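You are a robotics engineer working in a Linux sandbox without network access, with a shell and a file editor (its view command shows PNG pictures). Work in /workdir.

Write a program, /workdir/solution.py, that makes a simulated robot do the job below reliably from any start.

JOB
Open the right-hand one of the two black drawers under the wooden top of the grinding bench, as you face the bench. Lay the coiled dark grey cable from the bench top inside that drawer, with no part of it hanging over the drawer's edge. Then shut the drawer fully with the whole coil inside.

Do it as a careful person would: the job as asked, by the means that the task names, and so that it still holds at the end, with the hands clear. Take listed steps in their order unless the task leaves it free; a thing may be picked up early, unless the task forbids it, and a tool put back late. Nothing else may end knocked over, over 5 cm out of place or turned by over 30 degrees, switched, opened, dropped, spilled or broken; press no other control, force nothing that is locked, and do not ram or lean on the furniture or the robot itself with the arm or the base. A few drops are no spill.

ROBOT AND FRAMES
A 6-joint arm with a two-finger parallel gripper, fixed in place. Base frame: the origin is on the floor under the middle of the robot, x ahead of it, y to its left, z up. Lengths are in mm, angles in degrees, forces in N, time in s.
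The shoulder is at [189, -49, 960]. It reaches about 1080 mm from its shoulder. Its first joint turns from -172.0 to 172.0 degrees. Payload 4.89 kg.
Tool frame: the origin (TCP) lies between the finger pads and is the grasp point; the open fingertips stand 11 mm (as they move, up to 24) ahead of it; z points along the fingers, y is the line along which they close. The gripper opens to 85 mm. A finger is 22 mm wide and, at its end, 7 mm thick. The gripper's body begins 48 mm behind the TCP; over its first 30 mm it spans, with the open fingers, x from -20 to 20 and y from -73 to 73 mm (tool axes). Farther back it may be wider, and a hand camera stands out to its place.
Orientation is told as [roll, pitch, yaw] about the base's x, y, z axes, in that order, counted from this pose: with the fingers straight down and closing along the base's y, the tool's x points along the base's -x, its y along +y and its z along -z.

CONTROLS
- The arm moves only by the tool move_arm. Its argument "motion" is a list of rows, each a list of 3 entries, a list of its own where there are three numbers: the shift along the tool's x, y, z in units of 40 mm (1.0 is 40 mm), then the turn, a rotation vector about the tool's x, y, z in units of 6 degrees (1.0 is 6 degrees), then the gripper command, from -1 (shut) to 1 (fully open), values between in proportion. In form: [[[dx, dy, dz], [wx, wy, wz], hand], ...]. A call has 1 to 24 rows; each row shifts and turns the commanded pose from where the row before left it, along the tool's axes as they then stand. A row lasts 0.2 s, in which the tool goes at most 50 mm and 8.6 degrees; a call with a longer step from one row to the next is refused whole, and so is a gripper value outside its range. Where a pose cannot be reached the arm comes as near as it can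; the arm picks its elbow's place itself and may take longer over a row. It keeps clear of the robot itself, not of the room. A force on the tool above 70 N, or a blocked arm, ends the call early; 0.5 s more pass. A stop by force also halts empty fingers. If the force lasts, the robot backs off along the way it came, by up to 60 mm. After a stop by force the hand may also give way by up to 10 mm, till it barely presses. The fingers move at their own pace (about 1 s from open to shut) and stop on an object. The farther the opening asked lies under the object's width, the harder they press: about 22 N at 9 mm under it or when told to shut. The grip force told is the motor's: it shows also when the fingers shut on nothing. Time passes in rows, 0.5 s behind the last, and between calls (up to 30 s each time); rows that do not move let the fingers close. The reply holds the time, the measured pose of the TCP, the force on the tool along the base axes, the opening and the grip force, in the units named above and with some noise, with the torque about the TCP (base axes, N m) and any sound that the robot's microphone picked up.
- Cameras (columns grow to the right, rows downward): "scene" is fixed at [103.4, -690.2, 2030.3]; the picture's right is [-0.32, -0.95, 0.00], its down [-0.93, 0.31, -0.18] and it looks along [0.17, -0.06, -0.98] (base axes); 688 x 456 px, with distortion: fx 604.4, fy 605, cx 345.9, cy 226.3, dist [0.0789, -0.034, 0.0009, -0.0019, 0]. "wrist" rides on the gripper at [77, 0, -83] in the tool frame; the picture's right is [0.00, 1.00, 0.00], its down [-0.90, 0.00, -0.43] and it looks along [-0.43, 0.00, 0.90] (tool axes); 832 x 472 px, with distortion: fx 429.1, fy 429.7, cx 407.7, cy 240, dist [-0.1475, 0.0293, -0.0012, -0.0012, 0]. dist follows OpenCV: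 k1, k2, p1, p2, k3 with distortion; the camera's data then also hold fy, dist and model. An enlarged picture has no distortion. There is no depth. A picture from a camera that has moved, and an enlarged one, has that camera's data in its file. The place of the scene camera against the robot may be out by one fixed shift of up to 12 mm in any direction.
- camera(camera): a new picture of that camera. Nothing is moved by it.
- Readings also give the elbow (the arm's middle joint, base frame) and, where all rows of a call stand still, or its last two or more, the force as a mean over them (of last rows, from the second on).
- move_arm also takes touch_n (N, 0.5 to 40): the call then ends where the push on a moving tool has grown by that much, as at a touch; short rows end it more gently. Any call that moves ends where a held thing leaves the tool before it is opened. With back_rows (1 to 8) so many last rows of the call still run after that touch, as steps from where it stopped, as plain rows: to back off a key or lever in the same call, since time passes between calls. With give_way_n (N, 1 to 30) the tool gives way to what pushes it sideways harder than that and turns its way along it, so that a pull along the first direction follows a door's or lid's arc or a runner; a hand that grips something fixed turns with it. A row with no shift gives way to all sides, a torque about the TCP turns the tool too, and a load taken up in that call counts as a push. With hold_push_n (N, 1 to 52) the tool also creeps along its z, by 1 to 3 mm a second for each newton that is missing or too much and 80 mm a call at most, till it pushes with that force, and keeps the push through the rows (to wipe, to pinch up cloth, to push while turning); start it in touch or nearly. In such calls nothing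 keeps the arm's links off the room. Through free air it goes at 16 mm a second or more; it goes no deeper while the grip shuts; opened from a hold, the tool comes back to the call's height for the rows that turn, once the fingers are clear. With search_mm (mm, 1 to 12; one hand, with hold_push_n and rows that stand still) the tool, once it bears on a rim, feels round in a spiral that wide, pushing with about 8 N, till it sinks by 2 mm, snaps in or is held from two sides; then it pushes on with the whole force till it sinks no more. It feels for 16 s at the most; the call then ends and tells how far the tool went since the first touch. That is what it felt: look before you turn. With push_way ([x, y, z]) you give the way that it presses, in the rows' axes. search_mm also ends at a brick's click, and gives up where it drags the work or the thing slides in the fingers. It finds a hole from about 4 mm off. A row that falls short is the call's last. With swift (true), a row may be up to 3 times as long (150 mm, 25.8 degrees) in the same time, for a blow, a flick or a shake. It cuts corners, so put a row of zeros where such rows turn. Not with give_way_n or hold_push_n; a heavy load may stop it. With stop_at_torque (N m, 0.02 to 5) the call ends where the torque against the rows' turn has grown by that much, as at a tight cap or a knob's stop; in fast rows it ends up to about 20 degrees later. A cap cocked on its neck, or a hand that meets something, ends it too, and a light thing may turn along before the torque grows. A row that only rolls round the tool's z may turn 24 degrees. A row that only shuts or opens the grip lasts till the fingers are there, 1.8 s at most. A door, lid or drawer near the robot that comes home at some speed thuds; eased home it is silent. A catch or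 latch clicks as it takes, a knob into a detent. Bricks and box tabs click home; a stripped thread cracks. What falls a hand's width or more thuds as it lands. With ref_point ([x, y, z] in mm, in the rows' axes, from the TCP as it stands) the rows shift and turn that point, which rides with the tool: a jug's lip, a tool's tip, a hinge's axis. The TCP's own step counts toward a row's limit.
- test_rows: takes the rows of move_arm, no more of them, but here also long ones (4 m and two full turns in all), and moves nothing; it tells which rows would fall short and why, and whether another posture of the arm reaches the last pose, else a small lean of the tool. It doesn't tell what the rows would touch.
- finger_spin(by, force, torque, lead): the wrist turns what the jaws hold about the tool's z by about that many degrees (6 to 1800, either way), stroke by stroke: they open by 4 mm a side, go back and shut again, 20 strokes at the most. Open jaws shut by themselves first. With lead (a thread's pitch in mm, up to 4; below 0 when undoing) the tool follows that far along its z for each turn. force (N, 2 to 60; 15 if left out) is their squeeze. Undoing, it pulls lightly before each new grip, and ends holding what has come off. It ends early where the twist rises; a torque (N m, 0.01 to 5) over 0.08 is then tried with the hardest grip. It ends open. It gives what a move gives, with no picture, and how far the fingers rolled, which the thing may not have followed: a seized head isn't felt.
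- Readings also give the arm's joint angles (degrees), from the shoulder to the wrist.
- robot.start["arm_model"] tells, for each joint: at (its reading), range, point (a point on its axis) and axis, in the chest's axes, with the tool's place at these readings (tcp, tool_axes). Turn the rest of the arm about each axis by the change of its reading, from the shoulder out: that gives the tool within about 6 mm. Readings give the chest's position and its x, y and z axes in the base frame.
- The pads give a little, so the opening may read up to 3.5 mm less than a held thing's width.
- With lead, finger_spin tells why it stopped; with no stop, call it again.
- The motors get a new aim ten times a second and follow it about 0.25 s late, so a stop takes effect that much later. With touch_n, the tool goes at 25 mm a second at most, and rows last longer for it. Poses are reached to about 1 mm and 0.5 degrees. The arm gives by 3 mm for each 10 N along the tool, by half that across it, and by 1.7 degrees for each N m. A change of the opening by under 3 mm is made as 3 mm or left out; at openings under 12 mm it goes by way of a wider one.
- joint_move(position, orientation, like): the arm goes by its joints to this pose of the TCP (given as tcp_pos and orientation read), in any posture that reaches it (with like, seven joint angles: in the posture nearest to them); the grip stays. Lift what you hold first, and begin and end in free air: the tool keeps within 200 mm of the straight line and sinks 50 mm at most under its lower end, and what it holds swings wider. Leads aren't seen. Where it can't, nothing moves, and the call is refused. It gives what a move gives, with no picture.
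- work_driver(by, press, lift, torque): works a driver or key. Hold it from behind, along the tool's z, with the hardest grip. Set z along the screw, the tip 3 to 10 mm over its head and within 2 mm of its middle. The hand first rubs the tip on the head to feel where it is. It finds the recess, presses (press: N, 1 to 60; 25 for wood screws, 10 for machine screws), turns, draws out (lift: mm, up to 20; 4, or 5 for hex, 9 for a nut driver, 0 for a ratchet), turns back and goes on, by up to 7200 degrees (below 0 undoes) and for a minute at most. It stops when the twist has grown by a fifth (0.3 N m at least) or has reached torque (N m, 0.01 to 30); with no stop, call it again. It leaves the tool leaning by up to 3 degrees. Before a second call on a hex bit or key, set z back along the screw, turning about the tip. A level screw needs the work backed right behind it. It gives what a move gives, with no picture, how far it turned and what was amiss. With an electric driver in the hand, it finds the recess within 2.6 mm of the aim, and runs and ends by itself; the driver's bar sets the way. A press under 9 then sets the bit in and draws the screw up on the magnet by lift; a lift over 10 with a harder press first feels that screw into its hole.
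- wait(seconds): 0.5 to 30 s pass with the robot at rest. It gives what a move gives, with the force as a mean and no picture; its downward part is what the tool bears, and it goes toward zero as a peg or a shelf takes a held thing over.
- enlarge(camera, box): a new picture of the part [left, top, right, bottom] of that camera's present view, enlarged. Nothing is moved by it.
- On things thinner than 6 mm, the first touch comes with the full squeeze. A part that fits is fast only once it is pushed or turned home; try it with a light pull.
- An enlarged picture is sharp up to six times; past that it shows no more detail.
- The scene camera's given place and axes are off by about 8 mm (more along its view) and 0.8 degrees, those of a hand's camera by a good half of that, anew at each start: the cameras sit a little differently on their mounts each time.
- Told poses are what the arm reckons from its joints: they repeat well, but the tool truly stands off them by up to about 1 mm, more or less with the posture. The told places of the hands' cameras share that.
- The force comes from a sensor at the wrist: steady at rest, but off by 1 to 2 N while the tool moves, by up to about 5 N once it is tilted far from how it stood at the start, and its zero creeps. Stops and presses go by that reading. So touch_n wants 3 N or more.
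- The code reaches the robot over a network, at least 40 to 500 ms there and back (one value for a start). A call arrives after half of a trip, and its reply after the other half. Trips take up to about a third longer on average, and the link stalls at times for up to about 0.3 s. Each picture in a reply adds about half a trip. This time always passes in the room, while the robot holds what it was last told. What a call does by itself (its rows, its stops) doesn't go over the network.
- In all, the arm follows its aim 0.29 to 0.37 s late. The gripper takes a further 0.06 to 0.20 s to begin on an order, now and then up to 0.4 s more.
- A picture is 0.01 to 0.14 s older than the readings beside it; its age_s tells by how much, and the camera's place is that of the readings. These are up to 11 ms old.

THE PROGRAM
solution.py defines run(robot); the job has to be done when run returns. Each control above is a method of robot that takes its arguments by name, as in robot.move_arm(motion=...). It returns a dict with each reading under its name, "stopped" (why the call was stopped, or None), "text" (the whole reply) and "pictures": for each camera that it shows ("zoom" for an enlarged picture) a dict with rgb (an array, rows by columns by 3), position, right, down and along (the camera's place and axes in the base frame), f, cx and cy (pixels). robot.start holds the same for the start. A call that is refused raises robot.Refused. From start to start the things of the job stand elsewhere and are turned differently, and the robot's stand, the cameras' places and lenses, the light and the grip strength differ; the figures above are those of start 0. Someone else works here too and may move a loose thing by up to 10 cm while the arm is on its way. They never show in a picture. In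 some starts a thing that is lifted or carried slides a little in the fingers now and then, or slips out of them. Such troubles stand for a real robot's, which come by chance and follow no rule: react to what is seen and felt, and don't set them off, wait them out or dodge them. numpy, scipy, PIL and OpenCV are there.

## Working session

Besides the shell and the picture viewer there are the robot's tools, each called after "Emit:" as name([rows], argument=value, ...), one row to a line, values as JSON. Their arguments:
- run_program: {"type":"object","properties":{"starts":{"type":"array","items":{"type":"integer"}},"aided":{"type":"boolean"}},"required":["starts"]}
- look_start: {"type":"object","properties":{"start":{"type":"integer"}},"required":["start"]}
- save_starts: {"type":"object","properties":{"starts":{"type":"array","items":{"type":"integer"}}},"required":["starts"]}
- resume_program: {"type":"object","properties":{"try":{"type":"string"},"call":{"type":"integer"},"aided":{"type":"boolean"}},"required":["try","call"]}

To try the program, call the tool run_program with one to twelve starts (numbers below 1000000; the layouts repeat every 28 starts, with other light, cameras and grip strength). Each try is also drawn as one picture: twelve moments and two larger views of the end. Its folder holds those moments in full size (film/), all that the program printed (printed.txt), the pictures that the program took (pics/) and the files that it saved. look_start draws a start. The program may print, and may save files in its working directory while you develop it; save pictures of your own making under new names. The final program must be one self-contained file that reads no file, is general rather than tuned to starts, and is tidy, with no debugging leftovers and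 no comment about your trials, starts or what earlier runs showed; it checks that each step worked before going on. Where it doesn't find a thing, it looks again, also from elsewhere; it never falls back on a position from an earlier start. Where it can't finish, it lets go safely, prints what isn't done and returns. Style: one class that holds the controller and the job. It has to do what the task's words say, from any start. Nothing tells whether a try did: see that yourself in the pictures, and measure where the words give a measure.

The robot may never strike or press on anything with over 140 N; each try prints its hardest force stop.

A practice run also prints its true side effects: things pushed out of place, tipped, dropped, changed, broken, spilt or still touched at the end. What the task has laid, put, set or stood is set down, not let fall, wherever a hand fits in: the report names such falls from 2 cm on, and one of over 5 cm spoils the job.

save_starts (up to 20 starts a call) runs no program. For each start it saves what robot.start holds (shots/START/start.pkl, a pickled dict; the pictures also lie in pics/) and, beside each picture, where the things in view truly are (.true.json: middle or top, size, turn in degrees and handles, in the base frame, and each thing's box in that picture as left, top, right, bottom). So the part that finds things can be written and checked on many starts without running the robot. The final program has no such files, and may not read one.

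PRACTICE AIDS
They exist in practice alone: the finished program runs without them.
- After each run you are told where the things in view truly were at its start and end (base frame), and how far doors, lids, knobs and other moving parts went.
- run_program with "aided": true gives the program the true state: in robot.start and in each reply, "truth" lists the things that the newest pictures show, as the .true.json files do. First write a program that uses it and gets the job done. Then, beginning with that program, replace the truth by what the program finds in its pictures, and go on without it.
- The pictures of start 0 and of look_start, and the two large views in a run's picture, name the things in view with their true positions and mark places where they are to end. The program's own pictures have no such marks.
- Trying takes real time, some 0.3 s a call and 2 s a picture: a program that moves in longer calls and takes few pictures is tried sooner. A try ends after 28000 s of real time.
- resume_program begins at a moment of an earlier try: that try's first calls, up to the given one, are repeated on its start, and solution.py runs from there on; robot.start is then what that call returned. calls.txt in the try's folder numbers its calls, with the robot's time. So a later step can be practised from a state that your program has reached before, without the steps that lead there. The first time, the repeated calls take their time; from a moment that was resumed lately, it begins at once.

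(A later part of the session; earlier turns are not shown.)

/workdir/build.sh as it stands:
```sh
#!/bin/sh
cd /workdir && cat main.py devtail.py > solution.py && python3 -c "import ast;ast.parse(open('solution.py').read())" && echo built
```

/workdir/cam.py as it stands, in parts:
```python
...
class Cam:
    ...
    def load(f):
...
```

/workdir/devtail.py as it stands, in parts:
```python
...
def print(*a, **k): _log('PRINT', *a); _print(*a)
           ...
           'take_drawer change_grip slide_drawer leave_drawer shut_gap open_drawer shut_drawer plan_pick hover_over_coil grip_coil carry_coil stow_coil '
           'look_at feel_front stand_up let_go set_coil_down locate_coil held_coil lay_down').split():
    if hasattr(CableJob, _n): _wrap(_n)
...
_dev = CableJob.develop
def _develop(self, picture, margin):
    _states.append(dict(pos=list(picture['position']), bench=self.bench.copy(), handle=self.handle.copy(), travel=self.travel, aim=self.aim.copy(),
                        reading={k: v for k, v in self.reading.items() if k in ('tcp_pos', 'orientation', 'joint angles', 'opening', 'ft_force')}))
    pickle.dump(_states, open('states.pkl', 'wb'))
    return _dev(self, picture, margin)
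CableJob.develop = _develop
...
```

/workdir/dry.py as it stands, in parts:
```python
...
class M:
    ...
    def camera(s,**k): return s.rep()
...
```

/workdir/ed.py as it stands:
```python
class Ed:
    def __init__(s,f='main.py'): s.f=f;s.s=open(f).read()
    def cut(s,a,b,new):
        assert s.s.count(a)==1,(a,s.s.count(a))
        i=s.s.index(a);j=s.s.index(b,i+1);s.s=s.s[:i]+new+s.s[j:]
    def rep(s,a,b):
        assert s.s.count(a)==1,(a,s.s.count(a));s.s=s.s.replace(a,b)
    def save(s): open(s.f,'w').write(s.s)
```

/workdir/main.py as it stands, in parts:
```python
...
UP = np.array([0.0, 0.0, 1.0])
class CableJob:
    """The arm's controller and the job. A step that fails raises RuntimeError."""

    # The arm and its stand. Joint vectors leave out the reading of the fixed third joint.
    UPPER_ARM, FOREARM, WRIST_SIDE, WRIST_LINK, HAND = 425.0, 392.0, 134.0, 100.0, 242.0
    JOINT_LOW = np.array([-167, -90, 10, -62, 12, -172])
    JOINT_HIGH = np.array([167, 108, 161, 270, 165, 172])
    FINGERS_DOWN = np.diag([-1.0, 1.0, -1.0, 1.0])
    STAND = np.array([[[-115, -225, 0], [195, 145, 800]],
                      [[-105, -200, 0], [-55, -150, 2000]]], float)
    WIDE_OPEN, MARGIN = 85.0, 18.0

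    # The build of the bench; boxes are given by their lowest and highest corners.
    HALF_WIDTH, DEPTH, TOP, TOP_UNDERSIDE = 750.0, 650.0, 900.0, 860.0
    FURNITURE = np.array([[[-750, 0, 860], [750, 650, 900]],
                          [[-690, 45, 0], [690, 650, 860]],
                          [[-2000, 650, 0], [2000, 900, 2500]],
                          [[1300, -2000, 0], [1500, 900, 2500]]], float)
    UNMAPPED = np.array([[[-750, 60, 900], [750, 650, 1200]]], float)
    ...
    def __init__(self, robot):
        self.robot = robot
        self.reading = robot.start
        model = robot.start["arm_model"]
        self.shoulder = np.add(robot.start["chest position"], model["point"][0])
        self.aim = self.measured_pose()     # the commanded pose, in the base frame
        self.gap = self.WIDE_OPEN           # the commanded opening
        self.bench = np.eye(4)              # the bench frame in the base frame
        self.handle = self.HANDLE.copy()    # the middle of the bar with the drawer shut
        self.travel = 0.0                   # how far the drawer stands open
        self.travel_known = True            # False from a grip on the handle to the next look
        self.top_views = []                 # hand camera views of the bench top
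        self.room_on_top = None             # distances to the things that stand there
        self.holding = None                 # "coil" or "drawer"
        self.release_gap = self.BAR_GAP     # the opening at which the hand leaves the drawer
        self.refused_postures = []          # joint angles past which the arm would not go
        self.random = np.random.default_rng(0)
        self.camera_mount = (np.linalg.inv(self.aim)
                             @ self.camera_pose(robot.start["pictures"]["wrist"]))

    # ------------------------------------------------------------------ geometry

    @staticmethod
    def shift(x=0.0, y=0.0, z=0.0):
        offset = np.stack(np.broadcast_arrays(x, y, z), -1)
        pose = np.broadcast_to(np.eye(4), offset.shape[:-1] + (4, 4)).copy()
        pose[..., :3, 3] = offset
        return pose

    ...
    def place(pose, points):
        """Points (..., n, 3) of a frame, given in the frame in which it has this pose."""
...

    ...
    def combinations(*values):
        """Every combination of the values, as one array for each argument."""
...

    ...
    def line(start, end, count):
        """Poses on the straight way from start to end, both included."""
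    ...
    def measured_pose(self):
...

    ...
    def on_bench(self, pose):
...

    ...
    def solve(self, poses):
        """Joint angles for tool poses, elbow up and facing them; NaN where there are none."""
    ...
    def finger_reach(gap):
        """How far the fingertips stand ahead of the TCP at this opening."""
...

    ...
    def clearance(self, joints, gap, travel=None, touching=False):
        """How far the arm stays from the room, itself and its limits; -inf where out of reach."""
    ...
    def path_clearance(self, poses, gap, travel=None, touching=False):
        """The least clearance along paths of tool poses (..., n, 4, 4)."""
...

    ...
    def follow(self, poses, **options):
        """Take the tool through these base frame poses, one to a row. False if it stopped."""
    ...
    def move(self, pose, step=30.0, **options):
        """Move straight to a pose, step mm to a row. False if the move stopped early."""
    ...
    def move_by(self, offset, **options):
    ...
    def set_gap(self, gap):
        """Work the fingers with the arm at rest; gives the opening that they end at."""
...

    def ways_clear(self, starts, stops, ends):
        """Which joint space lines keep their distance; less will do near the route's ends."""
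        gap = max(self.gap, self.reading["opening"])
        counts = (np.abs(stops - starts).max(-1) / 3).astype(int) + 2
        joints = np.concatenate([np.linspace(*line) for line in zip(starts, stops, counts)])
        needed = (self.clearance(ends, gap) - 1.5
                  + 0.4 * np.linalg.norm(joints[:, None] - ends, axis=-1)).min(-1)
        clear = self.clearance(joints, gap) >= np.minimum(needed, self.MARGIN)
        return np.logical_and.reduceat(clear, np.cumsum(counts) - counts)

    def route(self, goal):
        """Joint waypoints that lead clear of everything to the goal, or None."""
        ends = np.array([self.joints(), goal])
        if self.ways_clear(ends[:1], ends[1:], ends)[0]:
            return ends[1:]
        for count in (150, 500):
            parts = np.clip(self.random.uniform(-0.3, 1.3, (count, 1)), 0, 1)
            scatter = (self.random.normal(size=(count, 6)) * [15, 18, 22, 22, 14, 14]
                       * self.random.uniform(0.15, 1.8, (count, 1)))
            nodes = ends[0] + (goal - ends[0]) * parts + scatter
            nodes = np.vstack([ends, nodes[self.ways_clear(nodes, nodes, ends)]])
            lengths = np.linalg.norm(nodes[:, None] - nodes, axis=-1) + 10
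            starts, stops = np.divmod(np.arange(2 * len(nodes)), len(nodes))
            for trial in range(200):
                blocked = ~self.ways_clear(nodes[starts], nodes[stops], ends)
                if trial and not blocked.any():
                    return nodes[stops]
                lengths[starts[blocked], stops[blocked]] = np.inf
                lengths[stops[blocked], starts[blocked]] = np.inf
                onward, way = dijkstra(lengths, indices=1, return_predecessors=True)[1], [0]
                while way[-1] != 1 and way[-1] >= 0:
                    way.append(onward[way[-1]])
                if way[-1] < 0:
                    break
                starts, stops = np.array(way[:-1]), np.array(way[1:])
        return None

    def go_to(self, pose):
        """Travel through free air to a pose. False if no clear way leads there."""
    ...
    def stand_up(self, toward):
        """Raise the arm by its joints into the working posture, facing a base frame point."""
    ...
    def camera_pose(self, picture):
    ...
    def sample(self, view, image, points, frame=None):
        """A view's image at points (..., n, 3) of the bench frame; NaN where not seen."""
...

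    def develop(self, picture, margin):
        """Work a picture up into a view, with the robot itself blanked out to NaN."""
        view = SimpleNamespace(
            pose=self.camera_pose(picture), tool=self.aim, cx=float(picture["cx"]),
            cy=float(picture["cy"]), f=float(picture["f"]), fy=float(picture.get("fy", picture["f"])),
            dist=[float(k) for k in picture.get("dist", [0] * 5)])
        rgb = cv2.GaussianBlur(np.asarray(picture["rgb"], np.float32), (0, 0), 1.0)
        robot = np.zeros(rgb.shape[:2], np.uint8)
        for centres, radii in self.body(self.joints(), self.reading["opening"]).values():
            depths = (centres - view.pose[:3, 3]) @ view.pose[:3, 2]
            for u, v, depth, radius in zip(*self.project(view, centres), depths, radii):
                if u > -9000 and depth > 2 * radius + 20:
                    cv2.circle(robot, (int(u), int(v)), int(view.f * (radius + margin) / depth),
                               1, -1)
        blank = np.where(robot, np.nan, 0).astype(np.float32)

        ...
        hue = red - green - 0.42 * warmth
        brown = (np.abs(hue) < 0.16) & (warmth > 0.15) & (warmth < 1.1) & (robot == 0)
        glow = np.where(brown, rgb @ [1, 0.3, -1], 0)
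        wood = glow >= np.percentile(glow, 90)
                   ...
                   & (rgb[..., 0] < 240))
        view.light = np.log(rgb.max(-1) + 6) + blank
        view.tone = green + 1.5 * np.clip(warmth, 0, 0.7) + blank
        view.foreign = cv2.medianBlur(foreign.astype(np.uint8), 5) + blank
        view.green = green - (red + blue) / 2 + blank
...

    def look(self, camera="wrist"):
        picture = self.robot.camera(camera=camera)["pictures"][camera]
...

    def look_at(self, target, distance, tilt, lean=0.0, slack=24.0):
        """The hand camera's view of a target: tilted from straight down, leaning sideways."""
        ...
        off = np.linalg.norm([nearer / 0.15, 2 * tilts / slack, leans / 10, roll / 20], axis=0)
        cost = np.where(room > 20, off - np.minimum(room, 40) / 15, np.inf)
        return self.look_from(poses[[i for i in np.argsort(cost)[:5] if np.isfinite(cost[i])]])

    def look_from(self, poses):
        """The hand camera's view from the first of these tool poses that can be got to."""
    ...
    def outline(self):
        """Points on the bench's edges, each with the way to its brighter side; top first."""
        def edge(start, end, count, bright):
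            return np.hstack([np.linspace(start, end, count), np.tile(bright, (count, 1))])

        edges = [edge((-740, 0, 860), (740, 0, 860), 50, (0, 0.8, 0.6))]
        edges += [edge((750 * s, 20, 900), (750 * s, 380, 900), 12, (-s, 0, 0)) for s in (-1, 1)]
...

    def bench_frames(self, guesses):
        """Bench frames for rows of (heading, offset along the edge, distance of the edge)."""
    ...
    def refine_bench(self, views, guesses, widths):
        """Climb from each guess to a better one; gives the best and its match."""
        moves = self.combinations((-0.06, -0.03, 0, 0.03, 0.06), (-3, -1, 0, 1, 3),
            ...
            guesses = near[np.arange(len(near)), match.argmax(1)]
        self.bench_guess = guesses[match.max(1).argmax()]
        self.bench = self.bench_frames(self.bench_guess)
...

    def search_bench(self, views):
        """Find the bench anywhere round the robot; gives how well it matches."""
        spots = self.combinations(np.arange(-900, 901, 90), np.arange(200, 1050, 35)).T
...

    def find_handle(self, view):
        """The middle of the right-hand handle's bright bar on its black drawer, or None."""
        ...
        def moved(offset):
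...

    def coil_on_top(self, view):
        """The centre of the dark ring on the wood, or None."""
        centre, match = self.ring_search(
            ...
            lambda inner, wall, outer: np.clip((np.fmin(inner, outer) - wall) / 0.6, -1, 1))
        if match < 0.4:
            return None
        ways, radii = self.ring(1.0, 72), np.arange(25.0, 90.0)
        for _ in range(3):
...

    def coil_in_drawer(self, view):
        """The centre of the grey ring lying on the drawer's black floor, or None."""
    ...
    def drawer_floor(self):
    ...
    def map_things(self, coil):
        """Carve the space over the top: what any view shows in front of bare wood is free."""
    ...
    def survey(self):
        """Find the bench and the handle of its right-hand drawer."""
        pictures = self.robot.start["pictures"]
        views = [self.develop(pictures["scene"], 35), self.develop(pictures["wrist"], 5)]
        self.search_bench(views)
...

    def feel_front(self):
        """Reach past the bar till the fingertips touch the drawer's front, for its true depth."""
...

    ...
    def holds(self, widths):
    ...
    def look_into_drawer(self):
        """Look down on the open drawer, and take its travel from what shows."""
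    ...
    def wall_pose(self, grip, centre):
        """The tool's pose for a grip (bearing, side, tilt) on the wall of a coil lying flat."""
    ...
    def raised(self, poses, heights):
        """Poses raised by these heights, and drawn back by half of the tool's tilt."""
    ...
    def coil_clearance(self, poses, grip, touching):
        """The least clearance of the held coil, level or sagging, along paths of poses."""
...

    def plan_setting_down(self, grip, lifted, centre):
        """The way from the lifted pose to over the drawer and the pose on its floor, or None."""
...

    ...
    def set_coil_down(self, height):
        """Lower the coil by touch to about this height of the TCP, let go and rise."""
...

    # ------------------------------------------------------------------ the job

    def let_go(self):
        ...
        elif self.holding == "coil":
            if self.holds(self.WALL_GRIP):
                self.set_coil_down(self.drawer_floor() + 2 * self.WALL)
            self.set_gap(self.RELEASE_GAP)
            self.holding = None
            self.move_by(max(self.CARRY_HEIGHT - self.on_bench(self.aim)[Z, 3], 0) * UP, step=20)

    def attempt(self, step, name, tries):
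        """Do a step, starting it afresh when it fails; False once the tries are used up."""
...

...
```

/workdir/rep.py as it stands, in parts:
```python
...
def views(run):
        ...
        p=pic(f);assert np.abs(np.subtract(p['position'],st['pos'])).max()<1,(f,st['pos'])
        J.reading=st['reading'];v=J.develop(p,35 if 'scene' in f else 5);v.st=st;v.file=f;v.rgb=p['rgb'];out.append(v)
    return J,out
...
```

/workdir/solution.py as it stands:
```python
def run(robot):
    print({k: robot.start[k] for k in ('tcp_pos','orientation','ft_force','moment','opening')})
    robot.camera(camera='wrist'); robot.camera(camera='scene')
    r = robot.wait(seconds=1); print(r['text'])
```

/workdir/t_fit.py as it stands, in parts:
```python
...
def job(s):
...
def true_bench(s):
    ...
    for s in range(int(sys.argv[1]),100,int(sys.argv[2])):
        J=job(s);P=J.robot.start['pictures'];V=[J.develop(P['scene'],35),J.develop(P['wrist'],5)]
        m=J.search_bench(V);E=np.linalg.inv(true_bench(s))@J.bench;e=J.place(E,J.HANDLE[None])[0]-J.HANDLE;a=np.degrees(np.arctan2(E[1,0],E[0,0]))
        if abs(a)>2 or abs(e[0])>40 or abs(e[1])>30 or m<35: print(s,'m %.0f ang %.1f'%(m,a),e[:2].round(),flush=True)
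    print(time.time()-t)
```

```bash
cd /workdir; grep -h -A1 "= look_at(\[.*, 340" runs/01[678]_*/log.txt | grep ring_search | sed 's/.*\], \(0\.[0-9]*\|1\.00\)\].*/\1/' | sort | uniq -c | tr '\n' ';'; echo; echo hover; grep -h -B3 "= hover_over_coil" runs/01[678]_*/log.txt | grep ring_search | sed 's/.*\], \(0\.[0-9]*\|1\.00\)\].*/\1/' | sort | tr '\n' ' '; echo; echo drawer;  grep -h -B1 "= coil_in_drawer" runs/01[678]_*/log.txt | grep ring_search | sed 's/.*\], \(0\.[0-9]*\|1\.00\)\].*/\1/' | sort | tr '\n' ' '
cp main.py main_018.py
python3 - <<'E'
from ed import Ed
e=Ed()
e.cut('''        self.bench = np.eye(4)              # the bench frame''','''    # ------------------------------------------------------------------ geometry''','''        self.bench = np.eye(4)              # the bench frame in the base frame
        self.handle = self.HANDLE.copy()    # the middle of the bar with the drawer shut
        self.travel = 0.0                   # how far the drawer stands open
        self.travel_known = True            # False from a grip on the handle to the next look
        self.shut_view = None               # the hand camera's view of the shut drawer
        self.top_views = []                 # hand camera views of the bench top
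        self.room_on_top = None             # distances to the things that stand there
        self.holding = None                 # "coil" or "drawer"
        self.coil_state = "untouched"       # then "lifted" and "laid"
        self.release_gap = self.BAR_GAP     # the opening at which the hand leaves the drawer
        self.refused_postures = []          # joint angles past which the arm would not go
        self.tried_bearings = []            # where round the coil it has been gripped before
        self.random = np.random.default_rng(0)
        pictures = robot.start["pictures"]
        self.camera_mount = np.linalg.inv(self.aim) @ self.camera_pose(pictures["wrist"])
        self.camera_error = np.eye(4)       # the hand camera's true pose from its told one
        self.first_views = [self.develop(pictures["scene"], on_hand=False),
                            self.develop(pictures["wrist"])]

''')
e.cut('''    def ways_clear(''','''    def route(''','''    def ways_clear(self, starts, stops, ends):
        """Which joint space lines keep their distance; less will do near the route's ends."""
        counts = np.linalg.norm((stops - starts) / self.CHECK_STEPS, axis=-1).astype(int) + 2
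        joints = np.concatenate([np.linspace(*line) for line in zip(starts, stops, counts)])
        from_ends, clear = np.linalg.norm(joints[:, None] - ends, axis=-1), True
        opening = self.reading["opening"]
        for gap in [self.gap] if abs(self.gap - opening) < 3 else [self.gap, opening]:
            needed = (self.clearance(ends, gap) - 1.5 + 0.4 * from_ends).min(-1)
            clear = clear & (self.clearance(joints, gap) >= np.minimum(needed, self.MARGIN))
        return np.logical_and.reduceat(clear, np.cumsum(counts) - counts)

''')
e.rep('''    FINGERS_DOWN = np.diag''','''    CHECK_STEPS = np.array([1.7, 1.7, 2.2, 4.0, 5.0, 9.0])
    FINGERS_DOWN = np.diag''')
e.rep("WIDE_OPEN, MARGIN = 85.0, 18.0","WIDE_OPEN, MARGIN = 85.0, 20.0")
e.cut('''    def develop(self, picture, margin):''','''        robot = np.zeros''','''    def develop(self, picture, on_hand=True):
        """Work a picture up into a view, with the robot itself blanked out to NaN."""
        error, margin = (self.camera_error, 4) if on_hand else (np.eye(4), 35)
        view = SimpleNamespace(
            pose=self.camera_pose(picture) @ error, tool=self.aim,
            f=float(picture["f"]), fy=float(picture.get("fy", picture["f"])),
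            cx=float(picture["cx"]), cy=float(picture["cy"]),
            dist=[float(k) for k in picture.get("dist", [0] * 5)])
        rgb = cv2.GaussianBlur(np.asarray(picture["rgb"], np.float32), (0, 0), 1.0)
''')
e.rep('''        view.light = np.log(rgb.max(-1) + 6) + blank
''','''        view.whole = np.log(rgb.max(-1) + 6)
        view.light = view.whole + blank
''')
e.cut('''    def look(self, camera="wrist"):''','''    def look_at(''','''    def look(self):
        return self.develop(self.robot.camera(camera="wrist")["pictures"]["wrist"])

    @staticmethod
    def edge(start, end, count, bright):
        """Points along an edge, each followed by the way to the edge's brighter side."""
        return np.hstack([np.linspace(start, end, count), np.tile(bright, (count, 1))])

    def sight_camera(self, views):
        """Correct the hand camera's place by the open fingertips, which are dark in all views."""
        half, tip = self.WIDE_OPEN / 2 + 0.5, self.finger_reach(self.WIDE_OPEN)
        finger = np.vstack([
            self.edge((10, half + 1.5, tip - 1), (10, half + 6, tip - 1), 6, (0.5, 0, 1)),
            self.edge((7, half, tip), (-7, half, tip), 8, (0, -1, 0)),
            self.edge((-10, half, tip - 5), (-10, half, tip - 28), 8, (0, -1, 0)),
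            self.edge((10, half + 7, tip - 2), (10, half + 7, tip - 6), 3, (0, 1, 0))])
        points, bright = np.hsplit(np.vstack([finger, finger * [1, -1, 1, 1, -1, 1]]), 2)
        image = np.max([view.whole for view in views], 0)
        tool, error = views[0].pose @ np.linalg.inv(self.camera_mount), np.zeros(3)
        for width, count in ((2.5, 9), (1.2, 3), (0.5, 3)):
            errors = error + width * self.combinations(*[range(-count, count + 1)] * 3).T
            outer, inner = (self.sample(views[0], image, points + off - errors[:, None], tool)
                            for off in (width * bright, -width * bright))
            match = np.nansum(np.tanh((outer - inner) / 0.7), -1) / len(points)
            error = errors[match.argmax()]
        if match.max() > 0.4:
            correction = self.shift(*(error @ self.camera_mount[:3, :3]))
            self.camera_mount = self.camera_mount @ correction
            self.camera_error = self.camera_error @ correction
            for view in views:
                view.pose = view.pose @ correction

''')
e.cut('''        def edge(start, end, count, bright):''','''        edges = [edge((-740''','''        edge = self.edge
''')
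e.rep('''        """Climb from each guess to a better one; gives the best and its match."""''','''        """Climb from each guess to a better one, take the best for the bench and give it."""''')
e.cut('''        self.bench_guess = guesses''','''    def search_bench(''','''        best = guesses[match.max(1).argmax()]
        self.bench = self.bench_frames(best)
        return best

''')
e.rep('''"""Find the bench anywhere round the robot; gives how well it matches."""''','''"""Find the bench anywhere round the robot; gives the best guess."""''')
e.cut('''        pictures = self.robot.start["pictures"]
        views = [self.develop(pictures["scene"], 35)''','''    def feel_front(''','''        views = list(self.first_views)
        self.search_bench(views)
        if not np.abs(self.solve(self.on_bench(self.aim)) - self.joints()).max() < 5:
            self.stand_up(self.place(self.bench, self.HANDLE[None])[0])
        for lean in (0, -15, 15, 0):
            wide = self.look_at([250, 90, 880], 600, 30, lean - 5)
            guess = self.search_bench([*views, wide])
            level = self.look_at([230, 250, 1170], 560, 84, slack=12)
            close = self.look_at(self.HANDLE + [0, 0, 30], 300, 58, lean, slack=7)
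            self.sight_camera([wide, level, close])
            self.refine_bench([wide, close], guess[None], (20, 12, 8, 4, 3, 2))
            handle = self.find_handle(close)
            if handle is not None:
                self.bench = self.bench @ self.shift(*(handle - self.handle))
                self.top_views, self.shut_view = [wide, level], close
                self.feel_front()
                return
            views += [wide, close]
        raise RuntimeError("the right-hand drawer's handle was not found")

''')
e.save()
E
sed -i 's/def _develop(self, picture, margin):/def _develop(self, picture, on_hand=True):/; s/return _dev(self, picture, margin)/return _dev(self, picture, on_hand)/; s/aim=self.aim.copy(),/aim=self.aim.copy(), err=self.camera_error.copy(),/' devtail.py
sed -i "s/v=J.develop(p,35 if 'scene' in f else 5)/J.camera_error=st.get('err',np.eye(4));J.aim=st['aim'];v=J.develop(p,'scene' not in f)/" rep.py
cat > t_cal3.py <<'E'
import sys,glob,re,time,numpy as np,cv2
from rep import *
from t_fit import true_bench
import json
R=[];seen=set()
for run in sorted(glob.glob('runs/01[678]_*'))[::-1]:
    s=int(run.split('start')[1])
    if s in seen or s in(42,47): continue
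    seen.add(s);J,V=views(run[5:]);T=true_bench(s)
    tr=json.load(open(glob.glob(f'shots/{s}/pics/*scene.true.json')[0]))
    L=open(run+'/log.txt').read()
    hv=[v for v in V[5:] if 45<v.st['reading']['opening']<60][0]
    def est():
        J.bench=T;J.handle=J.HANDLE.copy();h=J.find_handle(V[3]);c=J.coil_on_top(hv);return np.r_[h[:2]-J.HANDLE[:2],c[:2]]
    a=est();J.camera_error=np.eye(4);J.sight_camera(V[2:4]);hv.pose=hv.pose@J.camera_error;b=est()
    co=[t for t in (tr if isinstance(tr,list) else tr['things']) if 'lead' in t['name']]
    if not co: print(s,a,b);continue
    c=J.place(np.linalg.inv(T),np.array([co[0].get('middle',co[0].get('top'))],float))[0,:2];a[2:]-=c;b[2:]-=c
    print(s,a,b,J.camera_error[:3,3]);R.append(np.r_[a,b])
print(np.mean(R,0),np.std(R,0))
E
timeout 550 python3 t_cal3.py
```

```text
      2 0.22;      4 0.23;      3 0.24;      2 0.25;      4 0.26;      1 0.27;      1 0.28;      1 0.30;      3 0.48;      9 0.49;      1 0.61;      1 0.62;      1 0.74;      1 0.82;      1 0.88;      1 0.89;      1 0.91;      1 0.93;      3 0.94;      2 0.95;      8 0.96;      3 0.97;      4 0.98;     12 0.99;     40 1.00;
hover
0.73 0.73 0.73 0.74 0.75 0.75 0.75 0.76 0.76 0.76 0.77 0.77 0.77 0.77 0.77 0.78 0.78 0.79 0.79 0.79 0.81 0.81 0.81 0.81 0.82 0.82 0.83 0.83 0.83 0.85 0.86 0.86 0.87 0.87 0.87 0.88 0.89 0.89 0.90 
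drawer
0.69 0.72 0.80 0.80 0.81 0.81 0.83 0.85 0.85 0.85 0.86 0.86 0.89 0.89 0.89 0.90 0.91 0.91 0.92 0.93 0.93 0.95 0.95 0.96 0.96 0.96 0.97 0.98 0.99 0.99 0.99 Traceback (most recent call last):
  File "/workdir/t_cal3.py", line 18, in <module>
    c=J.place(np.linalg.inv(T),np.array([co[0].get('middle',co[0].get('top'))],float))[0,:2];a[2:]-=c;b[2:]-=c
      ~~~~~~~^^^^^^^^^^^^^^^^^^^^^^^^^^^^^^^^^^^^^^^^^^^^^^^^^^^^^^^^^^^^^^^^^^^^^^^^^
  File "/workdir/main.py", line 107, in place
    return points @ np.swapaxes(pose[..., :3, :3], -1, -2) + pose[..., None, :3, 3]
           ~~~~~~~^~~~~~~~~~~~~~~~~~~~~~~~~~~~~~~~~~~~~~~~
ValueError: matmul: Input operand 1 has a mismatch in its core dimension 0, with gufunc signature (n?,k),(k,m?)->(n?,m?) (size 3 is different from 1)
```

```bash
cd /workdir; cat cam.py | head -40; python3 -c "
import json,glob
print(json.load(open(glob.glob('shots/31/pics/*scene.true.json')[0])))"; grep -h -B3 -A1 "ring_search.*\], 0.6[12]\]" runs/01[678]_*/log.txt | grep -A2 look_at | cut -c1-160
```

```text
import numpy as np, cv2, json, pickle
class Cam:
    def __init__(s,p):
        s.rgb=p['rgb'];s.pos=np.array(p['position'],float)
        R=np.array([p['right'],p['down'],p['along']],float);u,_,v=np.linalg.svd(R);s.R=u@v
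        s.K=np.array([[p['f'],0,p['cx']],[0,p.get('fy',p['f']),p['cy']],[0,0,1.]]);s.dist=np.array(p.get('dist',np.zeros(5)),float)
    @staticmethod
    def load(f):
        p=json.load(open(f.replace('.png','.json')));p['rgb']=cv2.imread(f)[...,::-1].copy();return Cam(p)
    def project(s,P):
        q=(np.asarray(P,float)-s.pos)@s.R.T
        z=np.maximum(q[...,2],1e-6);x=q[...,0]/z;y=q[...,1]/z;r2=x*x+y*y;k1,k2,p1,p2,k3=s.dist
        bad=(q[...,2]<=1)|(r2>2.5);r2=np.minimum(r2,2.5)
        g=1+r2*(k1+r2*(k2+r2*k3))
        u=x*g+2*p1*x*y+p2*(r2+2*x*x);v=y*g+p1*(r2+2*y*y)+2*p2*x*y
        o=np.stack([u*s.K[0,0]+s.K[0,2],v*s.K[1,1]+s.K[1,2]],-1);o[bad]=-1e4
        return o
    def rays(s,uv):
        n=cv2.undistortPointsIter(np.asarray(uv,float).reshape(-1,1,2),s.K,s.dist,None,None,(3,30,1e-6)).reshape(-1,2)
        d=np.c_[n,np.ones(len(n))]@s.R;return d/np.linalg.norm(d,axis=1)[:,None]
    def hit(s,uv,n,d):
        r=s.rays(uv);n=np.array(n,float);return s.pos+r*((d-s.pos@n)/(r@n))[:,None]
    def ortho(s,o,a,b,na,nb):
        P=np.array(o,float)+np.arange(na)[None,:,None]*np.array(a,float)+np.arange(nb)[:,None,None]*np.array(b,float)
        m=s.project(P).astype(np.float32)
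        return cv2.remap(s.rgb,m[...,0],m[...,1],cv2.INTER_CUBIC)
def tri(cams,uvs):
    A=np.zeros((3,3));b=np.zeros(3)
    for c,u in zip(cams,uvs):
        d=c.rays([u])[0];M=np.eye(3)-np.outer(d,d);A+=M;b+=M@c.pos
    P=np.linalg.solve(A,b);return P,[np.round(c.project(P)-u,1) for c,u in zip(cams,uvs)]
def truth(s):
    t=json.load(open(f'shots/{s}/pics/000_scene.true.json'))['things']
    dr=[x for x in t if x['name']=='right grinding bench drawer'][0];co=[x for x in t if 'lead' in x['name']][0]
    out=np.array(dr['axis'],float);out/=np.linalg.norm(out)
    return np.array(dr['handles'][0]),np.cross([0,0,1],out),out,np.array(co['centre'])
{'time_s': 0.0, 'things': [{'name': 'right grinding bench drawer', 'centre': [888.0, -329.0, 778.0], 'handles': [[706.0, -329.0, 798.0]], 'moves': 'slides', 'axis': [-1.0, 0.0, 0.0], 'now': 0.0, 'shut_open': [0.0, 415.0], 'box': [360, 206, 393, 212]}, {'name': 'coiled grey lead', 'centre': [992.0, -191.0, 911.0], 'size': [154.0, 154.0, 28.0], 'yaw': 143.0, 'tilt': 0, 'foot_top_z': [897.0, 925.0], 'box': [291, 92, 339, 137]}]}
  = look_at([200, 340, 900.00], 580, 32, 18.66) -> NS  [0.1s] travel 270.0
  = ring_search(NS, arr(472, 832), [-750.00, -20], [750.00, 650.00], 911.00, fn) -> [[294.  85. 911.], 0.62]  [0.0s] travel 270.0
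  = coil_on_top(NS) -> [296.2  76.2 911. ]  [0.0s] travel 270.0
--
  = look_at([200, 340, 900.00], 580, 32, 18.57) -> NS  [0.1s] travel 290.0
  = ring_search(NS, arr(472, 832), [-750.00, -20], [750.00, 650.00], 911.00, fn) -> [[294.  79. 911.], 0.61]  [0.0s] travel 290.0
  = coil_on_top(NS) -> [296.8  71.  911. ]  [0.0s] travel 290.0
```

```bash
cd /workdir; sed -i "s/co\[0\].get('middle',co\[0\].get('top'))/co[0]['centre']/" t_cal3.py; timeout 550 python3 t_cal3.py
```

```text
56 [-2.5  0.   4.5  2.6] [-1.4 -3.5  2.3  4.7] [-0.8 -2.2  2.8]
54 [-6.3 -9.  -0.1  9. ] [-1.1 -2.  -1.4  3.1] [-4.3  4.2  1.4]
51 [1.1 0.5 1.3 3.2] [-1.4 -4.   4.2  2.6] [ 2.5 -2.4 -4. ]
50 [ 0.1 -0.5  2.8  0.4] [ 0.1 -0.5  2.8  0.5] [-0.   0.   0.2]
48 [-2.  -0.5  2.1 -4.8] [ 1.8 -2.5  1.4  1.3] [-3.8 -0.7 -4.6]
45 [ 3.7 -4.5  2.2 -4.1] [-0.5 -1.   0.2  0.5] [ 3.2  2.4 -5.1]
38 [ 6.4 -5.   3.   5.2] [ 2.2 -4.   4.1  1.9] [4.3 0.3 0.8]
33 [-0.3 -3.  -6.7  3.8] [ 1.3 -3.  -2.7  1. ] [-1.3 -0.4  8. ]
31 [-8.1  4.5  8.4 13.1] [-1.4 -1.5 -0.7  5. ] [-5.5 -4.7 17. ]
29 [-2.4 -5.   4.1  5.4] [-0.2 -5.   0.4  2.9] [-2.  -0.7  9.9]
9 [  4.3 -16.5  11.1  -9. ] [-0.1 -7.5  3.8 -2.6] [4.5 5.1 6.4]
5 [-2.7 -9.5 -4.9  3.5] [ 0.1 -5.5 -2.2  1.7] [-2.5  2.1  0.5]
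4 [  5.1 -15.    0.3  -3.5] [ 4.2 -8.   4.4 -1.5] [ 2.   3.2 11.7]
23 [  0.3 -13.    9.9   9.1] [-0.2 -3.   3.5  3.9] [-0.   5.8  4.3]
21 [-6.2 -7.  -7.   1.9] [-3.1 -3.5 -1.7  1.6] [-3.   2.6 -4.4]
20 [ 0.7 -0.5 -2.5  2.1] [-1.9  0.5 -0.   1.6] [2.5 0.5 1.5]
18 [-2.1 -1.   2.9  5. ] [-2.1 -3.5  2.9 -0.7] [ 0.5 -1.6  2.4]
15 [-0.8 -5.5 -2.8  4.8] [-1.1 -2.  -3.   5.1] [ 0.5  2.9 -8.2]
13 [ 0.9 -9.5 -2.4  9. ] [ 0.2 -3.   0.3  5.1] [0.7 3.7 3.7]
12 [-3.5  5.   6.   4.1] [0.3 1.5 1.5 3.1] [-3.7 -2.2  3.3]
11 [-3.6 -4.  -2.1 -2.9] [ 0.3 -4.5  3.3  0.3] [-3.8  0.2 -6.4]
0 [-1.9 -5.  -0.8  0.7] [ 0.1 -4.  -1.4 -0. ] [-1.8  0.9 -4.1]
8 [-3.9  0.   5.5  9.8] [ 1.  -1.   1.2  2.7] [-4.5 -1.5 10.3]
7 [-2.3 -6.  -1.   4.7] [-1.  -5.5  3.1  1.3] [-0.7 -0.1  7.6]
6 [-4.3 10.   3.6 -6.4] [ 0.5  3.   3.3 -0.1] [-4.5 -4.3 -0.1]
25 [ -5.4 -15.5  -3.1  11.2] [-1.7 -5.  -1.5  6.7] [-2.5  6.  -3. ]
2 [ 3.4 -4.5 -6.7  2.2] [-0.2 -4.   0.5  3.7] [ 3.8  1.  -8.7]
16 [ 5.3 -1.  -3.4  0.5] [ 0.7 -7.   1.4  4.4] [ 5.  -3.8  3.6]Traceback (most recent call last):
  File "/workdir/t_cal3.py", line 15, in <module>
    a=est();J.camera_error=np.eye(4);J.sight_camera(V[2:4]);hv.pose=hv.pose@J.camera_error;b=est()
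  File "/workdir/t_cal3.py", line 14, in est
    J.bench=T;J.handle=J.HANDLE.copy();h=J.find_handle(V[3]);c=J.coil_on_top(hv);return np.r_[h[:2]-J.HANDLE[:2],c[:2]]
                                                                                              ~^^^^
TypeError: 'NoneType' object is not subscriptable
```

```bash
cd /workdir; python3 - <<'E'
from ed import Ed
e=Ed()
e.rep('''    def coil_on_top(self, view):
        """The centre of the dark ring on the wood, or None."""''','''    def coil_on_top(self, view, least=0.58):
        """The centre of the dark ring on the wood; None if less than the least of it shows."""''')
e.rep("if match < 0.4:\n            return None\n        ways","if match < least:\n            return None\n        ways")
e.cut('''    def plan_setting_down(''','''    # ------------------------------------------------------------------ the job''','''    def plan_setting_down(self, grip, lifted):
        """The tool's poses over the drawer and down on its floor for this grip, or None."""
        front = self.handle[Y] + self.DRAWER[0, 1, Y] - self.travel
        bearing, x, y = self.combinations(np.arange(0, 360, 15), (-180, -90, 0, 90, 180),
                                          (-10, 0, 10))
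        spots = (self.handle[X] + x, front / 2 + y, self.drawer_floor() + self.WALL)
        downs = self.wall_pose((bearing, *grip[1:]), spots)
        rises = np.linspace(0, self.CARRY_HEIGHT - downs[0, Z, 3], 9)
        shafts = self.shift(z=rises) @ downs[:, None]
        room = np.minimum(self.path_clearance(shafts, self.RELEASE_GAP, touching=True),
                          self.coil_clearance(shafts, grip, True))
        rolls = self.solve(shafts[:, -1])[:, 5] - self.solve(lifted)[5]
        cost = (np.abs(rolls) / 25 + np.abs(spots[X] - lifted[X, 3]) / 60 + np.abs(x) / 200
                - np.minimum(room, 32))
        for best in self.cheapest(cost, room > 8, 12):
            way = self.line(lifted, shafts[best, -1], 24)
            if min(self.path_clearance(way, 2 * self.WALL),
                   self.coil_clearance(way, grip, False)) > 8:
                return shafts[best, -1], downs[best]
        return None

    def plan_pick(self, centre, last=None):
        """A grip on the coil's wall from which it can be laid in the drawer, or None."""
        grips = self.combinations(np.arange(0, 360, 12), (-1, 1), (0, 8, 16, 24, 32, 40, 48, 56))
        shafts = self.raised(self.wall_pose(grips, centre), np.linspace(0, self.HOVER, 5))
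        room = self.path_clearance(shafts, self.WALL_GAP, touching=True)
        joints = self.solve(shafts[:, -1])
        cost = (grips[2] / 2 - np.minimum(room, 25) + np.abs(joints[:, 5]) / 40
                + np.maximum(25 - joints[:, 2], 0) / 2)
        for bearing in self.tried_bearings:
            cost += 6 * (np.cos(np.radians(grips[0] - bearing)) > 0.9)
        if last is not None:
            cost -= 8 * (grips.T == last).all(1)
        for best in self.cheapest(cost, room > 2, 15):
            grip, shaft = grips[:, best], shafts[best]
            drop = self.plan_setting_down(grip, shaft[-1])
            if drop is not None:
                return SimpleNamespace(grip=grip, centre=centre, low=shaft[0], high=shaft[-1],
                                       over_drawer=drop[0], in_drawer=drop[1])
        return None

    def find_coil(self):
        """The coil's centre on the bench top, looked for from several places."""
        stand = self.place(np.linalg.inv(self.bench), self.shoulder[None])[0]
        self.top_views = self.top_views[:2]
        for x, lean in ((200, 27), (260, -27), (230, 0), (-200, 0), (480, 0)):
            lean += np.degrees(np.arctan2(stand[X] - x, 1600))
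            self.top_views.append(self.look_at([x, 340, self.TOP], 580, 32, lean))
            centre = self.coil_on_top(self.top_views[-1])
            if centre is not None and len(self.top_views) > 3:
                return centre
        raise RuntimeError("the coil was not found")

    def coil_near(self, view, centre):
        """The coil's centre in a close view, on the surface where it was last seen, or None."""
        return self.coil_on_top(view, 0.4) if centre[Z] > self.TOP else self.coil_in_drawer(view)

    def hover_over_coil(self, centre):
        """Bring the open fingers over the coil's wall, following it if it has been moved."""
        plan = None
        for _ in range(5):
            self.map_things(centre)
            plan = self.plan_pick(centre, plan and plan.grip)
            if plan is None:
                raise RuntimeError("no grip on the coil is in reach and clear of other things")
            self.gap = self.WALL_GAP
            if not self.go_to(plan.high):
                self.tried_bearings.append(plan.grip[0])
                raise RuntimeError("no clear way leads to the coil")
            view = self.look()
            centre = self.coil_near(view, centre)
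            if centre is None:
                raise RuntimeError("the coil is no longer where it was seen")
            if np.linalg.norm(centre - plan.centre) < 14:
                plan.centre, plan.low = centre, self.wall_pose(plan.grip, centre)
                return plan
            if centre[Z] > self.TOP:
                self.top_views.append(view)
        raise RuntimeError("the coil does not stay in its place")

    def grip_coil(self, plan):
        """Feel for the surface on both sides of the wall, grip the wall and check the hold."""
        self.tried_bearings.append(plan.grip[0])
        lead = self.finger_reach(2 * self.WALL) - self.finger_reach(self.WALL_GAP)
        near, deep = self.raised(plan.low, [55, -lead - 7])
        self.move(near, step=15)
        self.move(deep, step=3.5, touch_n=5)
        touched = self.on_bench(self.measured_pose())[Z, 3] - plan.low[Z, 3]
        if touched < 3:
            self.move(self.raised(plan.low, [max(touched + lead + 2, -3)])[0])
            self.set_gap(0)
            centre = self.coil_near(self.look(), plan.centre)
            if (self.holds(self.WALL_GRIP) and centre is not None
                    and np.linalg.norm(centre - plan.centre) < 25):
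                self.holding, self.coil_state = "coil", "lifted"
                return
            self.set_gap(self.WALL_GAP)
        self.move(plan.high, step=15)
        raise RuntimeError("the fingers did not close round the coil's wall")

    def check_coil(self):
        if not self.holds(self.WALL_GRIP):
            raise RuntimeError("the coil slipped out of the fingers")

    def carry_coil(self, *poses):
        for pose in poses:
            free = self.move(pose, step=25)
            self.check_coil()
            if not free:
                raise RuntimeError("the arm was held up with the coil")

    def lay_coil(self, grip, pose):
        """Lower the coil by touch till it lies flat, and let go; False if it does not get down.

        A coil that sags in the fingers lands on its far side first and is swung down about it."""
        self.move(self.shift(z=-8) @ pose, step=5, touch_n=8)
        self.check_coil()
        rise = self.on_bench(self.aim)[Z, 3] - pose[Z, 3]
        if rise > 6:
            sags = np.linspace(np.arcsin(min(rise / (2 * self.RING), 1)), -0.06, 16)
            inward = -grip[1] * pose[:3, 1]
            offsets = 2 * self.RING * (np.outer(1 - np.cos(sags), inward)
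                                       + np.outer(np.sin(sags), UP))
            arc = self.shift(*offsets.T) @ pose
            self.move_by(3 * UP)
            self.move(self.shift(z=3) @ arc[0], step=5, touch_n=10)
            self.follow(self.bench @ arc, touch_n=28)
            self.check_coil()
        if self.on_bench(self.aim)[Z, 3] > pose[Z, 3] + 18:
            return False
        self.release_coil()
        return True

    def release_coil(self):
        """Open the fingers and rise clear of the drawer and the top."""
        self.set_gap(self.RELEASE_GAP)
        self.holding = None
        self.move_by(max(self.CARRY_HEIGHT - self.on_bench(self.aim)[Z, 3], 0) * UP, step=25)

    def stow_coil(self):
        """Lay the coil in the drawer. One that has fallen in is laid anew if the hand fits."""
        centre = None
        if self.coil_state != "untouched":
            centre = self.coil_in_drawer(self.look_into_drawer())
        if centre is None:
            centre = self.find_coil()
        elif (self.coil_state == "laid" or len(self.tried_bearings) > 3
              or self.plan_pick(centre) is None):
            return
        plan = self.hover_over_coil(centre)
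        self.grip_coil(plan)
        self.carry_coil(plan.high, plan.over_drawer, self.shift(z=125) @ plan.in_drawer)
        if not self.lay_coil(plan.grip, plan.in_drawer):
            self.carry_coil(plan.over_drawer, plan.high)
            self.lay_coil(plan.grip, plan.low)
            raise RuntimeError("the coil does not get down to the drawer's floor")
        self.coil_state = "laid"
        if self.coil_in_drawer(self.look_into_drawer()) is None:
            raise RuntimeError("the coil does not show in the drawer")

''')
e.cut('''            if self.holds(self.WALL_GRIP):
                self.set_coil_down(''','''    def attempt(''','''            if self.holds(self.WALL_GRIP):
                height = self.on_bench(self.aim)[Z, 3] - self.drawer_floor()
                self.move_by(-height * UP, step=5, touch_n=25)
            self.release_coil()

''')
e.rep('''    @staticmethod
    def ring(radius''','''    @staticmethod
    def cheapest(cost, allowed, count):
        """The indices of at most so many of the allowed choices, the cheapest first."""
        return np.flatnonzero(allowed)[np.argsort(cost[allowed])[:count]]

    @staticmethod
    def ring(radius''')
e.rep('''        cost = np.where(room > 20, off - np.minimum(room, 40) / 15, np.inf)
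        return self.look_from(poses[[i for i in np.argsort(cost)[:5] if np.isfinite(cost[i])]])''','''        return self.look_from(poses[self.cheapest(off - np.minimum(room, 40) / 15, room > 22, 5)])''')
e.save()
E
sed -i "s/set_coil_down locate_coil held_coil lay_down/lay_coil sight_camera/" devtail.py
sed -i "s/V=\[J.develop(P\['scene'\],35),J.develop(P\['wrist'\],5)\]/V=J.first_views/; s/ or m<35//; s/'m %.0f ang %.1f'%(m,a)/'ang %.1f'%a/" t_fit.py
python3 - <<'E'
from t_fit import *
J=job(0)
for side in(-1,1):
    P=J.wall_pose((40,side,20),(0,0,0));print(side,P[:3,3],-side*P[:3,1])
E
grep -n "s.job = CableJob" devtail.py; ./build.sh
```

```text
-1 [-40.60689313  39.02957916  16.53694279] [ 0.64278761 -0.76604444  0.        ]
1 [-31.38531916  46.76739847  16.53694279] [ 0.64278761 -0.76604444 -0.        ]
57:    s = _Spy(robot); s.job = CableJob(s)
built
```

Emit:
run_program(starts=[31,48,42,47,49,61,78,83,82,98,85,81])

```text
start 31: the program ran to its end; ended at 155 s after 68 calls; force stops 0; side effects: none; picture: runs/020_start31/film.png
truly, at the start (base frame, mm): right grinding bench drawer middle [888.0, -329.0, 778.0], slid to 0.0 (shut 0.0, open 415.0); coiled grey lead middle [992.0, -191.0, 911.0], turned 143.0 degrees
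truly, at the end (base frame, mm): right grinding bench drawer middle [888.0, -329.0, 778.0], slid to 0.0 (shut 0.0, open 415.0); cordless drill middle [952.0, -504.0, 1011.0], turned 110.0 degrees
truly, parts that move: right grinding bench drawer slides from 0 (shut) to 415 (open) mm: 0 at the start, 0 to 286.8 on the way, 0 at the end
The coil lies in the right-hand drawer, and the drawer is shut.

start 48: the program ran to its end; ended at 55 s after 22 calls; force stops 0; side effects: none; picture: runs/020_start48/film.png
truly, at the start (base frame, mm): right grinding bench drawer middle [719.0, 396.0, 778.0], slid to 0.0 (shut 0.0, open 415.0); coiled grey lead middle [875.0, 596.0, 911.0], turned 70.0 degrees
truly, at the end (base frame, mm): right grinding bench drawer middle [574.0, 250.0, 778.0], slid to 205.7 (shut 0.0, open 415.0); coiled grey lead middle [875.0, 596.0, 911.0], turned 70.0 degrees
truly, parts that move: right grinding bench drawer slides from 0 (shut) to 415 (open) mm: 0 at the start, 0 to 205.7 on the way, 205.7 at the end
Trouble while trying to open the drawer: the drawer does not run freely.
Trouble while trying to open the drawer: the hand camera cannot be brought to a place to look from.
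Trouble while trying to open the drawer: the hand camera cannot be brought to a place to look from.
Trouble while trying to open the drawer: the hand camera cannot be brought to a place to look from.
Trouble while trying to open the drawer: the hand camera cannot be brought to a place to look from.
Not done: open the drawer, lay the coil in it, shut it.

start 42: the program ran to its end; ended at 181 s after 73 calls; force stops 0; side effects: none; picture: runs/020_start42/film.png
truly, at the start (base frame, mm): right grinding bench drawer middle [396.0, -932.0, 778.0], slid to 0.0 (shut 0.0, open 415.0); coiled grey lead middle [478.0, -793.0, 911.0], turned 103.0 degrees
truly, at the end (base frame, mm): right grinding bench drawer middle [396.0, -932.0, 778.0], slid to -0.0 (shut 0.0, open 415.0)
truly, parts that move: right grinding bench drawer slides from 0 (shut) to 415 (open) mm: 0 at the start, 0 to 288.6 on the way, -0 at the end
The coil lies in the right-hand drawer, and the drawer is shut.

start 47: the program ran to its end; ended at 144 s after 63 calls; force stops 0; side effects: none; picture: runs/020_start47/film.png
truly, at the start (base frame, mm): right grinding bench drawer middle [431.0, -967.0, 778.0], slid to 0.0 (shut 0.0, open 415.0); coiled grey lead middle [441.0, -832.0, 911.0], turned -117.0 degrees
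truly, at the end (base frame, mm): right grinding bench drawer middle [431.0, -967.0, 778.0], slid to -0.0 (shut 0.0, open 415.0); masking tape middle [527.0, -668.0, 912.0], turned 45.0 degrees; cordless drill middle [352.0, -1135.0, 1011.0], turned 65.0 degrees
truly, parts that move: right grinding bench drawer slides from 0 (shut) to 415 (open) mm: 0 at the start, 0 to 288.7 on the way, -0 at the end
The coil lies in the right-hand drawer, and the drawer is shut.

start 49: the program ran to its end; ended at 200 s after 85 calls; force stops 0; side effects: none; picture: runs/020_start49/film.png
truly, at the start (base frame, mm): right grinding bench drawer middle [395.0, -861.0, 778.0], slid to 0.0 (shut 0.0, open 415.0); coiled grey lead middle [340.0, -753.0, 911.0], turned 115.0 degrees
truly, at the end (base frame, mm): right grinding bench drawer middle [395.0, -861.0, 778.0], slid to 0.0 (shut 0.0, open 415.0); masking tape middle [510.0, -581.0, 912.0], turned 45.0 degrees
truly, parts that move: right grinding bench drawer slides from 0 (shut) to 415 (open) mm: 0 at the start, 0 to 287.2 on the way, 0 at the end
The coil lies in the right-hand drawer, and the drawer is shut.

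start 61: the program ran to its end; ended at 158 s after 70 calls; force stops 0; side effects: none; picture: runs/020_start61/film.png
truly, at the start (base frame, mm): right grinding bench drawer middle [171.0, -988.0, 778.0], slid to 0.0 (shut 0.0, open 415.0); coiled grey lead middle [220.0, -911.0, 911.0], turned 94.0 degrees; cordless drill middle [-4.0, -1052.0, 1011.0], turned 20.0 degrees
truly, at the end (base frame, mm): right grinding bench drawer middle [171.0, -988.0, 778.0], slid to -0.0 (shut 0.0, open 415.0); masking tape middle [420.0, -950.0, 912.0], turned 0.0 degrees; cordless drill middle [-4.0, -1052.0, 1011.0], turned 20.0 degrees
truly, parts that move: right grinding bench drawer slides from 0 (shut) to 415 (open) mm: 0 at the start, 0 to 286.2 on the way, -0 at the end
The coil lies in the right-hand drawer, and the drawer is shut.

start 78: the program ran to its end; ended at 176 s after 78 calls; force stops 0; side effects: none; picture: runs/020_start78/film.png
truly, at the start (base frame, mm): right grinding bench drawer middle [431.0, -896.0, 778.0], slid to 0.0 (shut 0.0, open 415.0); coiled grey lead middle [354.0, -798.0, 911.0], turned -59.0 degrees
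truly, at the end (base frame, mm): right grinding bench drawer middle [431.0, -896.0, 778.0], slid to -0.0 (shut 0.0, open 415.0)
truly, parts that move: right grinding bench drawer slides from 0 (shut) to 415 (open) mm: 0 at the start, 0 to 287.6 on the way, -0 at the end
The coil lies in the right-hand drawer, and the drawer is shut.

start 83: the program ran to its end; ended at 194 s after 77 calls; force stops 0; side effects: none; picture: runs/020_start83/film.png
truly, at the start (base frame, mm): right grinding bench drawer middle [395.0, -932.0, 778.0], slid to 0.0 (shut 0.0, open 415.0); coiled grey lead middle [330.0, -805.0, 911.0], turned -51.0 degrees
truly, at the end (base frame, mm): right grinding bench drawer middle [395.0, -932.0, 778.0], slid to -0.0 (shut 0.0, open 415.0); masking tape middle [612.0, -754.0, 912.0], turned 45.0 degrees
truly, parts that move: right grinding bench drawer slides from 0 (shut) to 415 (open) mm: 0 at the start, 0 to 288.5 on the way, -0 at the end
The coil lies in the right-hand drawer, and the drawer is shut.

start 82: the program ran to its end; ended at 193 s after 79 calls; force stops 0; side effects: none; picture: runs/020_start82/film.png
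truly, at the start (base frame, mm): right grinding bench drawer middle [395.0, -932.0, 778.0], slid to 0.0 (shut 0.0, open 415.0); coiled grey lead middle [429.0, -869.0, 911.0], turned -126.0 degrees
truly, at the end (base frame, mm): right grinding bench drawer middle [395.0, -932.0, 778.0], slid to 0.0 (shut 0.0, open 415.0); masking tape middle [619.0, -653.0, 912.0], turned 45.0 degrees
truly, parts that move: right grinding bench drawer slides from 0 (shut) to 415 (open) mm: 0 at the start, 0 to 287.6 on the way, 0 at the end
The coil lies in the right-hand drawer, and the drawer is shut.

start 98: the program ran to its end; ended at 198 s after 80 calls; force stops 0; side effects: none; picture: runs/020_start98/film.png
truly, at the start (base frame, mm): right grinding bench drawer middle [395.0, -932.0, 778.0], slid to 0.0 (shut 0.0, open 415.0); coiled grey lead middle [478.0, -793.0, 911.0], turned 103.0 degrees
truly, at the end (base frame, mm): right grinding bench drawer middle [395.0, -932.0, 778.0], slid to -0.0 (shut 0.0, open 415.0)
truly, parts that move: right grinding bench drawer slides from 0 (shut) to 415 (open) mm: 0 at the start, 0 to 287.1 on the way, -0 at the end
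The coil lies in the right-hand drawer, and the drawer is shut.

start 85: the program ran to its end; ended at 142 s after 61 calls; force stops 0; side effects: none; picture: runs/020_start85/film.png
truly, at the start (base frame, mm): right grinding bench drawer middle [829.0, 488.0, 778.0], slid to 0.0 (shut 0.0, open 415.0); coiled grey lead middle [675.0, 710.0, 911.0], turned 40.0 degrees; masking tape middle [550.0, 505.0, 912.0], turned 180.0 degrees; hand brush middle [100.0, 420.0, 939.0], turned -175.0 degrees
truly, at the end (base frame, mm): right grinding bench drawer middle [829.0, 488.0, 778.0], slid to 0.0 (shut 0.0, open 415.0); masking tape middle [550.0, 505.0, 912.0], turned 180.0 degrees
truly, parts that move: right grinding bench drawer slides from 0 (shut) to 415 (open) mm: 0 at the start, 0 to 287 on the way, 0 at the end
The coil lies in the right-hand drawer, and the drawer is shut.

start 81: the program ran to its end; ended at 159 s after 66 calls; force stops 0; side effects: none; picture: runs/020_start81/film.png
truly, at the start (base frame, mm): right grinding bench drawer middle [879.0, 638.0, 778.0], slid to 0.0 (shut 0.0, open 415.0); coiled grey lead middle [610.0, 789.0, 911.0], turned -131.0 degrees; masking tape middle [495.0, 600.0, 912.0], turned 180.0 degrees; hand brush middle [150.0, 570.0, 939.0], turned -175.0 degrees; left grinding bench drawer middle [221.0, 638.0, 778.0], slid to 0.0 (shut 0.0, open 415.0)
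truly, at the end (base frame, mm): right grinding bench drawer middle [879.0, 638.0, 778.0], slid to 0.0 (shut 0.0, open 415.0); cordless drill middle [1054.0, 701.0, 1011.0], turned -160.0 degrees
truly, parts that move: right grinding bench drawer slides from 0 (shut) to 415 (open) mm: 0 at the start, 0 to 287.7 on the way, 0 at the end; left grinding bench drawer slides from 0 (shut) to 415 (open) mm: 0 at the start, 0 to 0 on the way, 0 at the end; bench grinder wheels turns from 0 (shut) to 180 (open) degrees: 0 at the start, 0 to 0 on the way, 0 at the end; bench grinder switch turns from -7 (shut) to 7 (open) degrees: -7 at the start, -7 to -7 on the way, -7 at the end
The coil lies in the right-hand drawer, and the drawer is shut.
```

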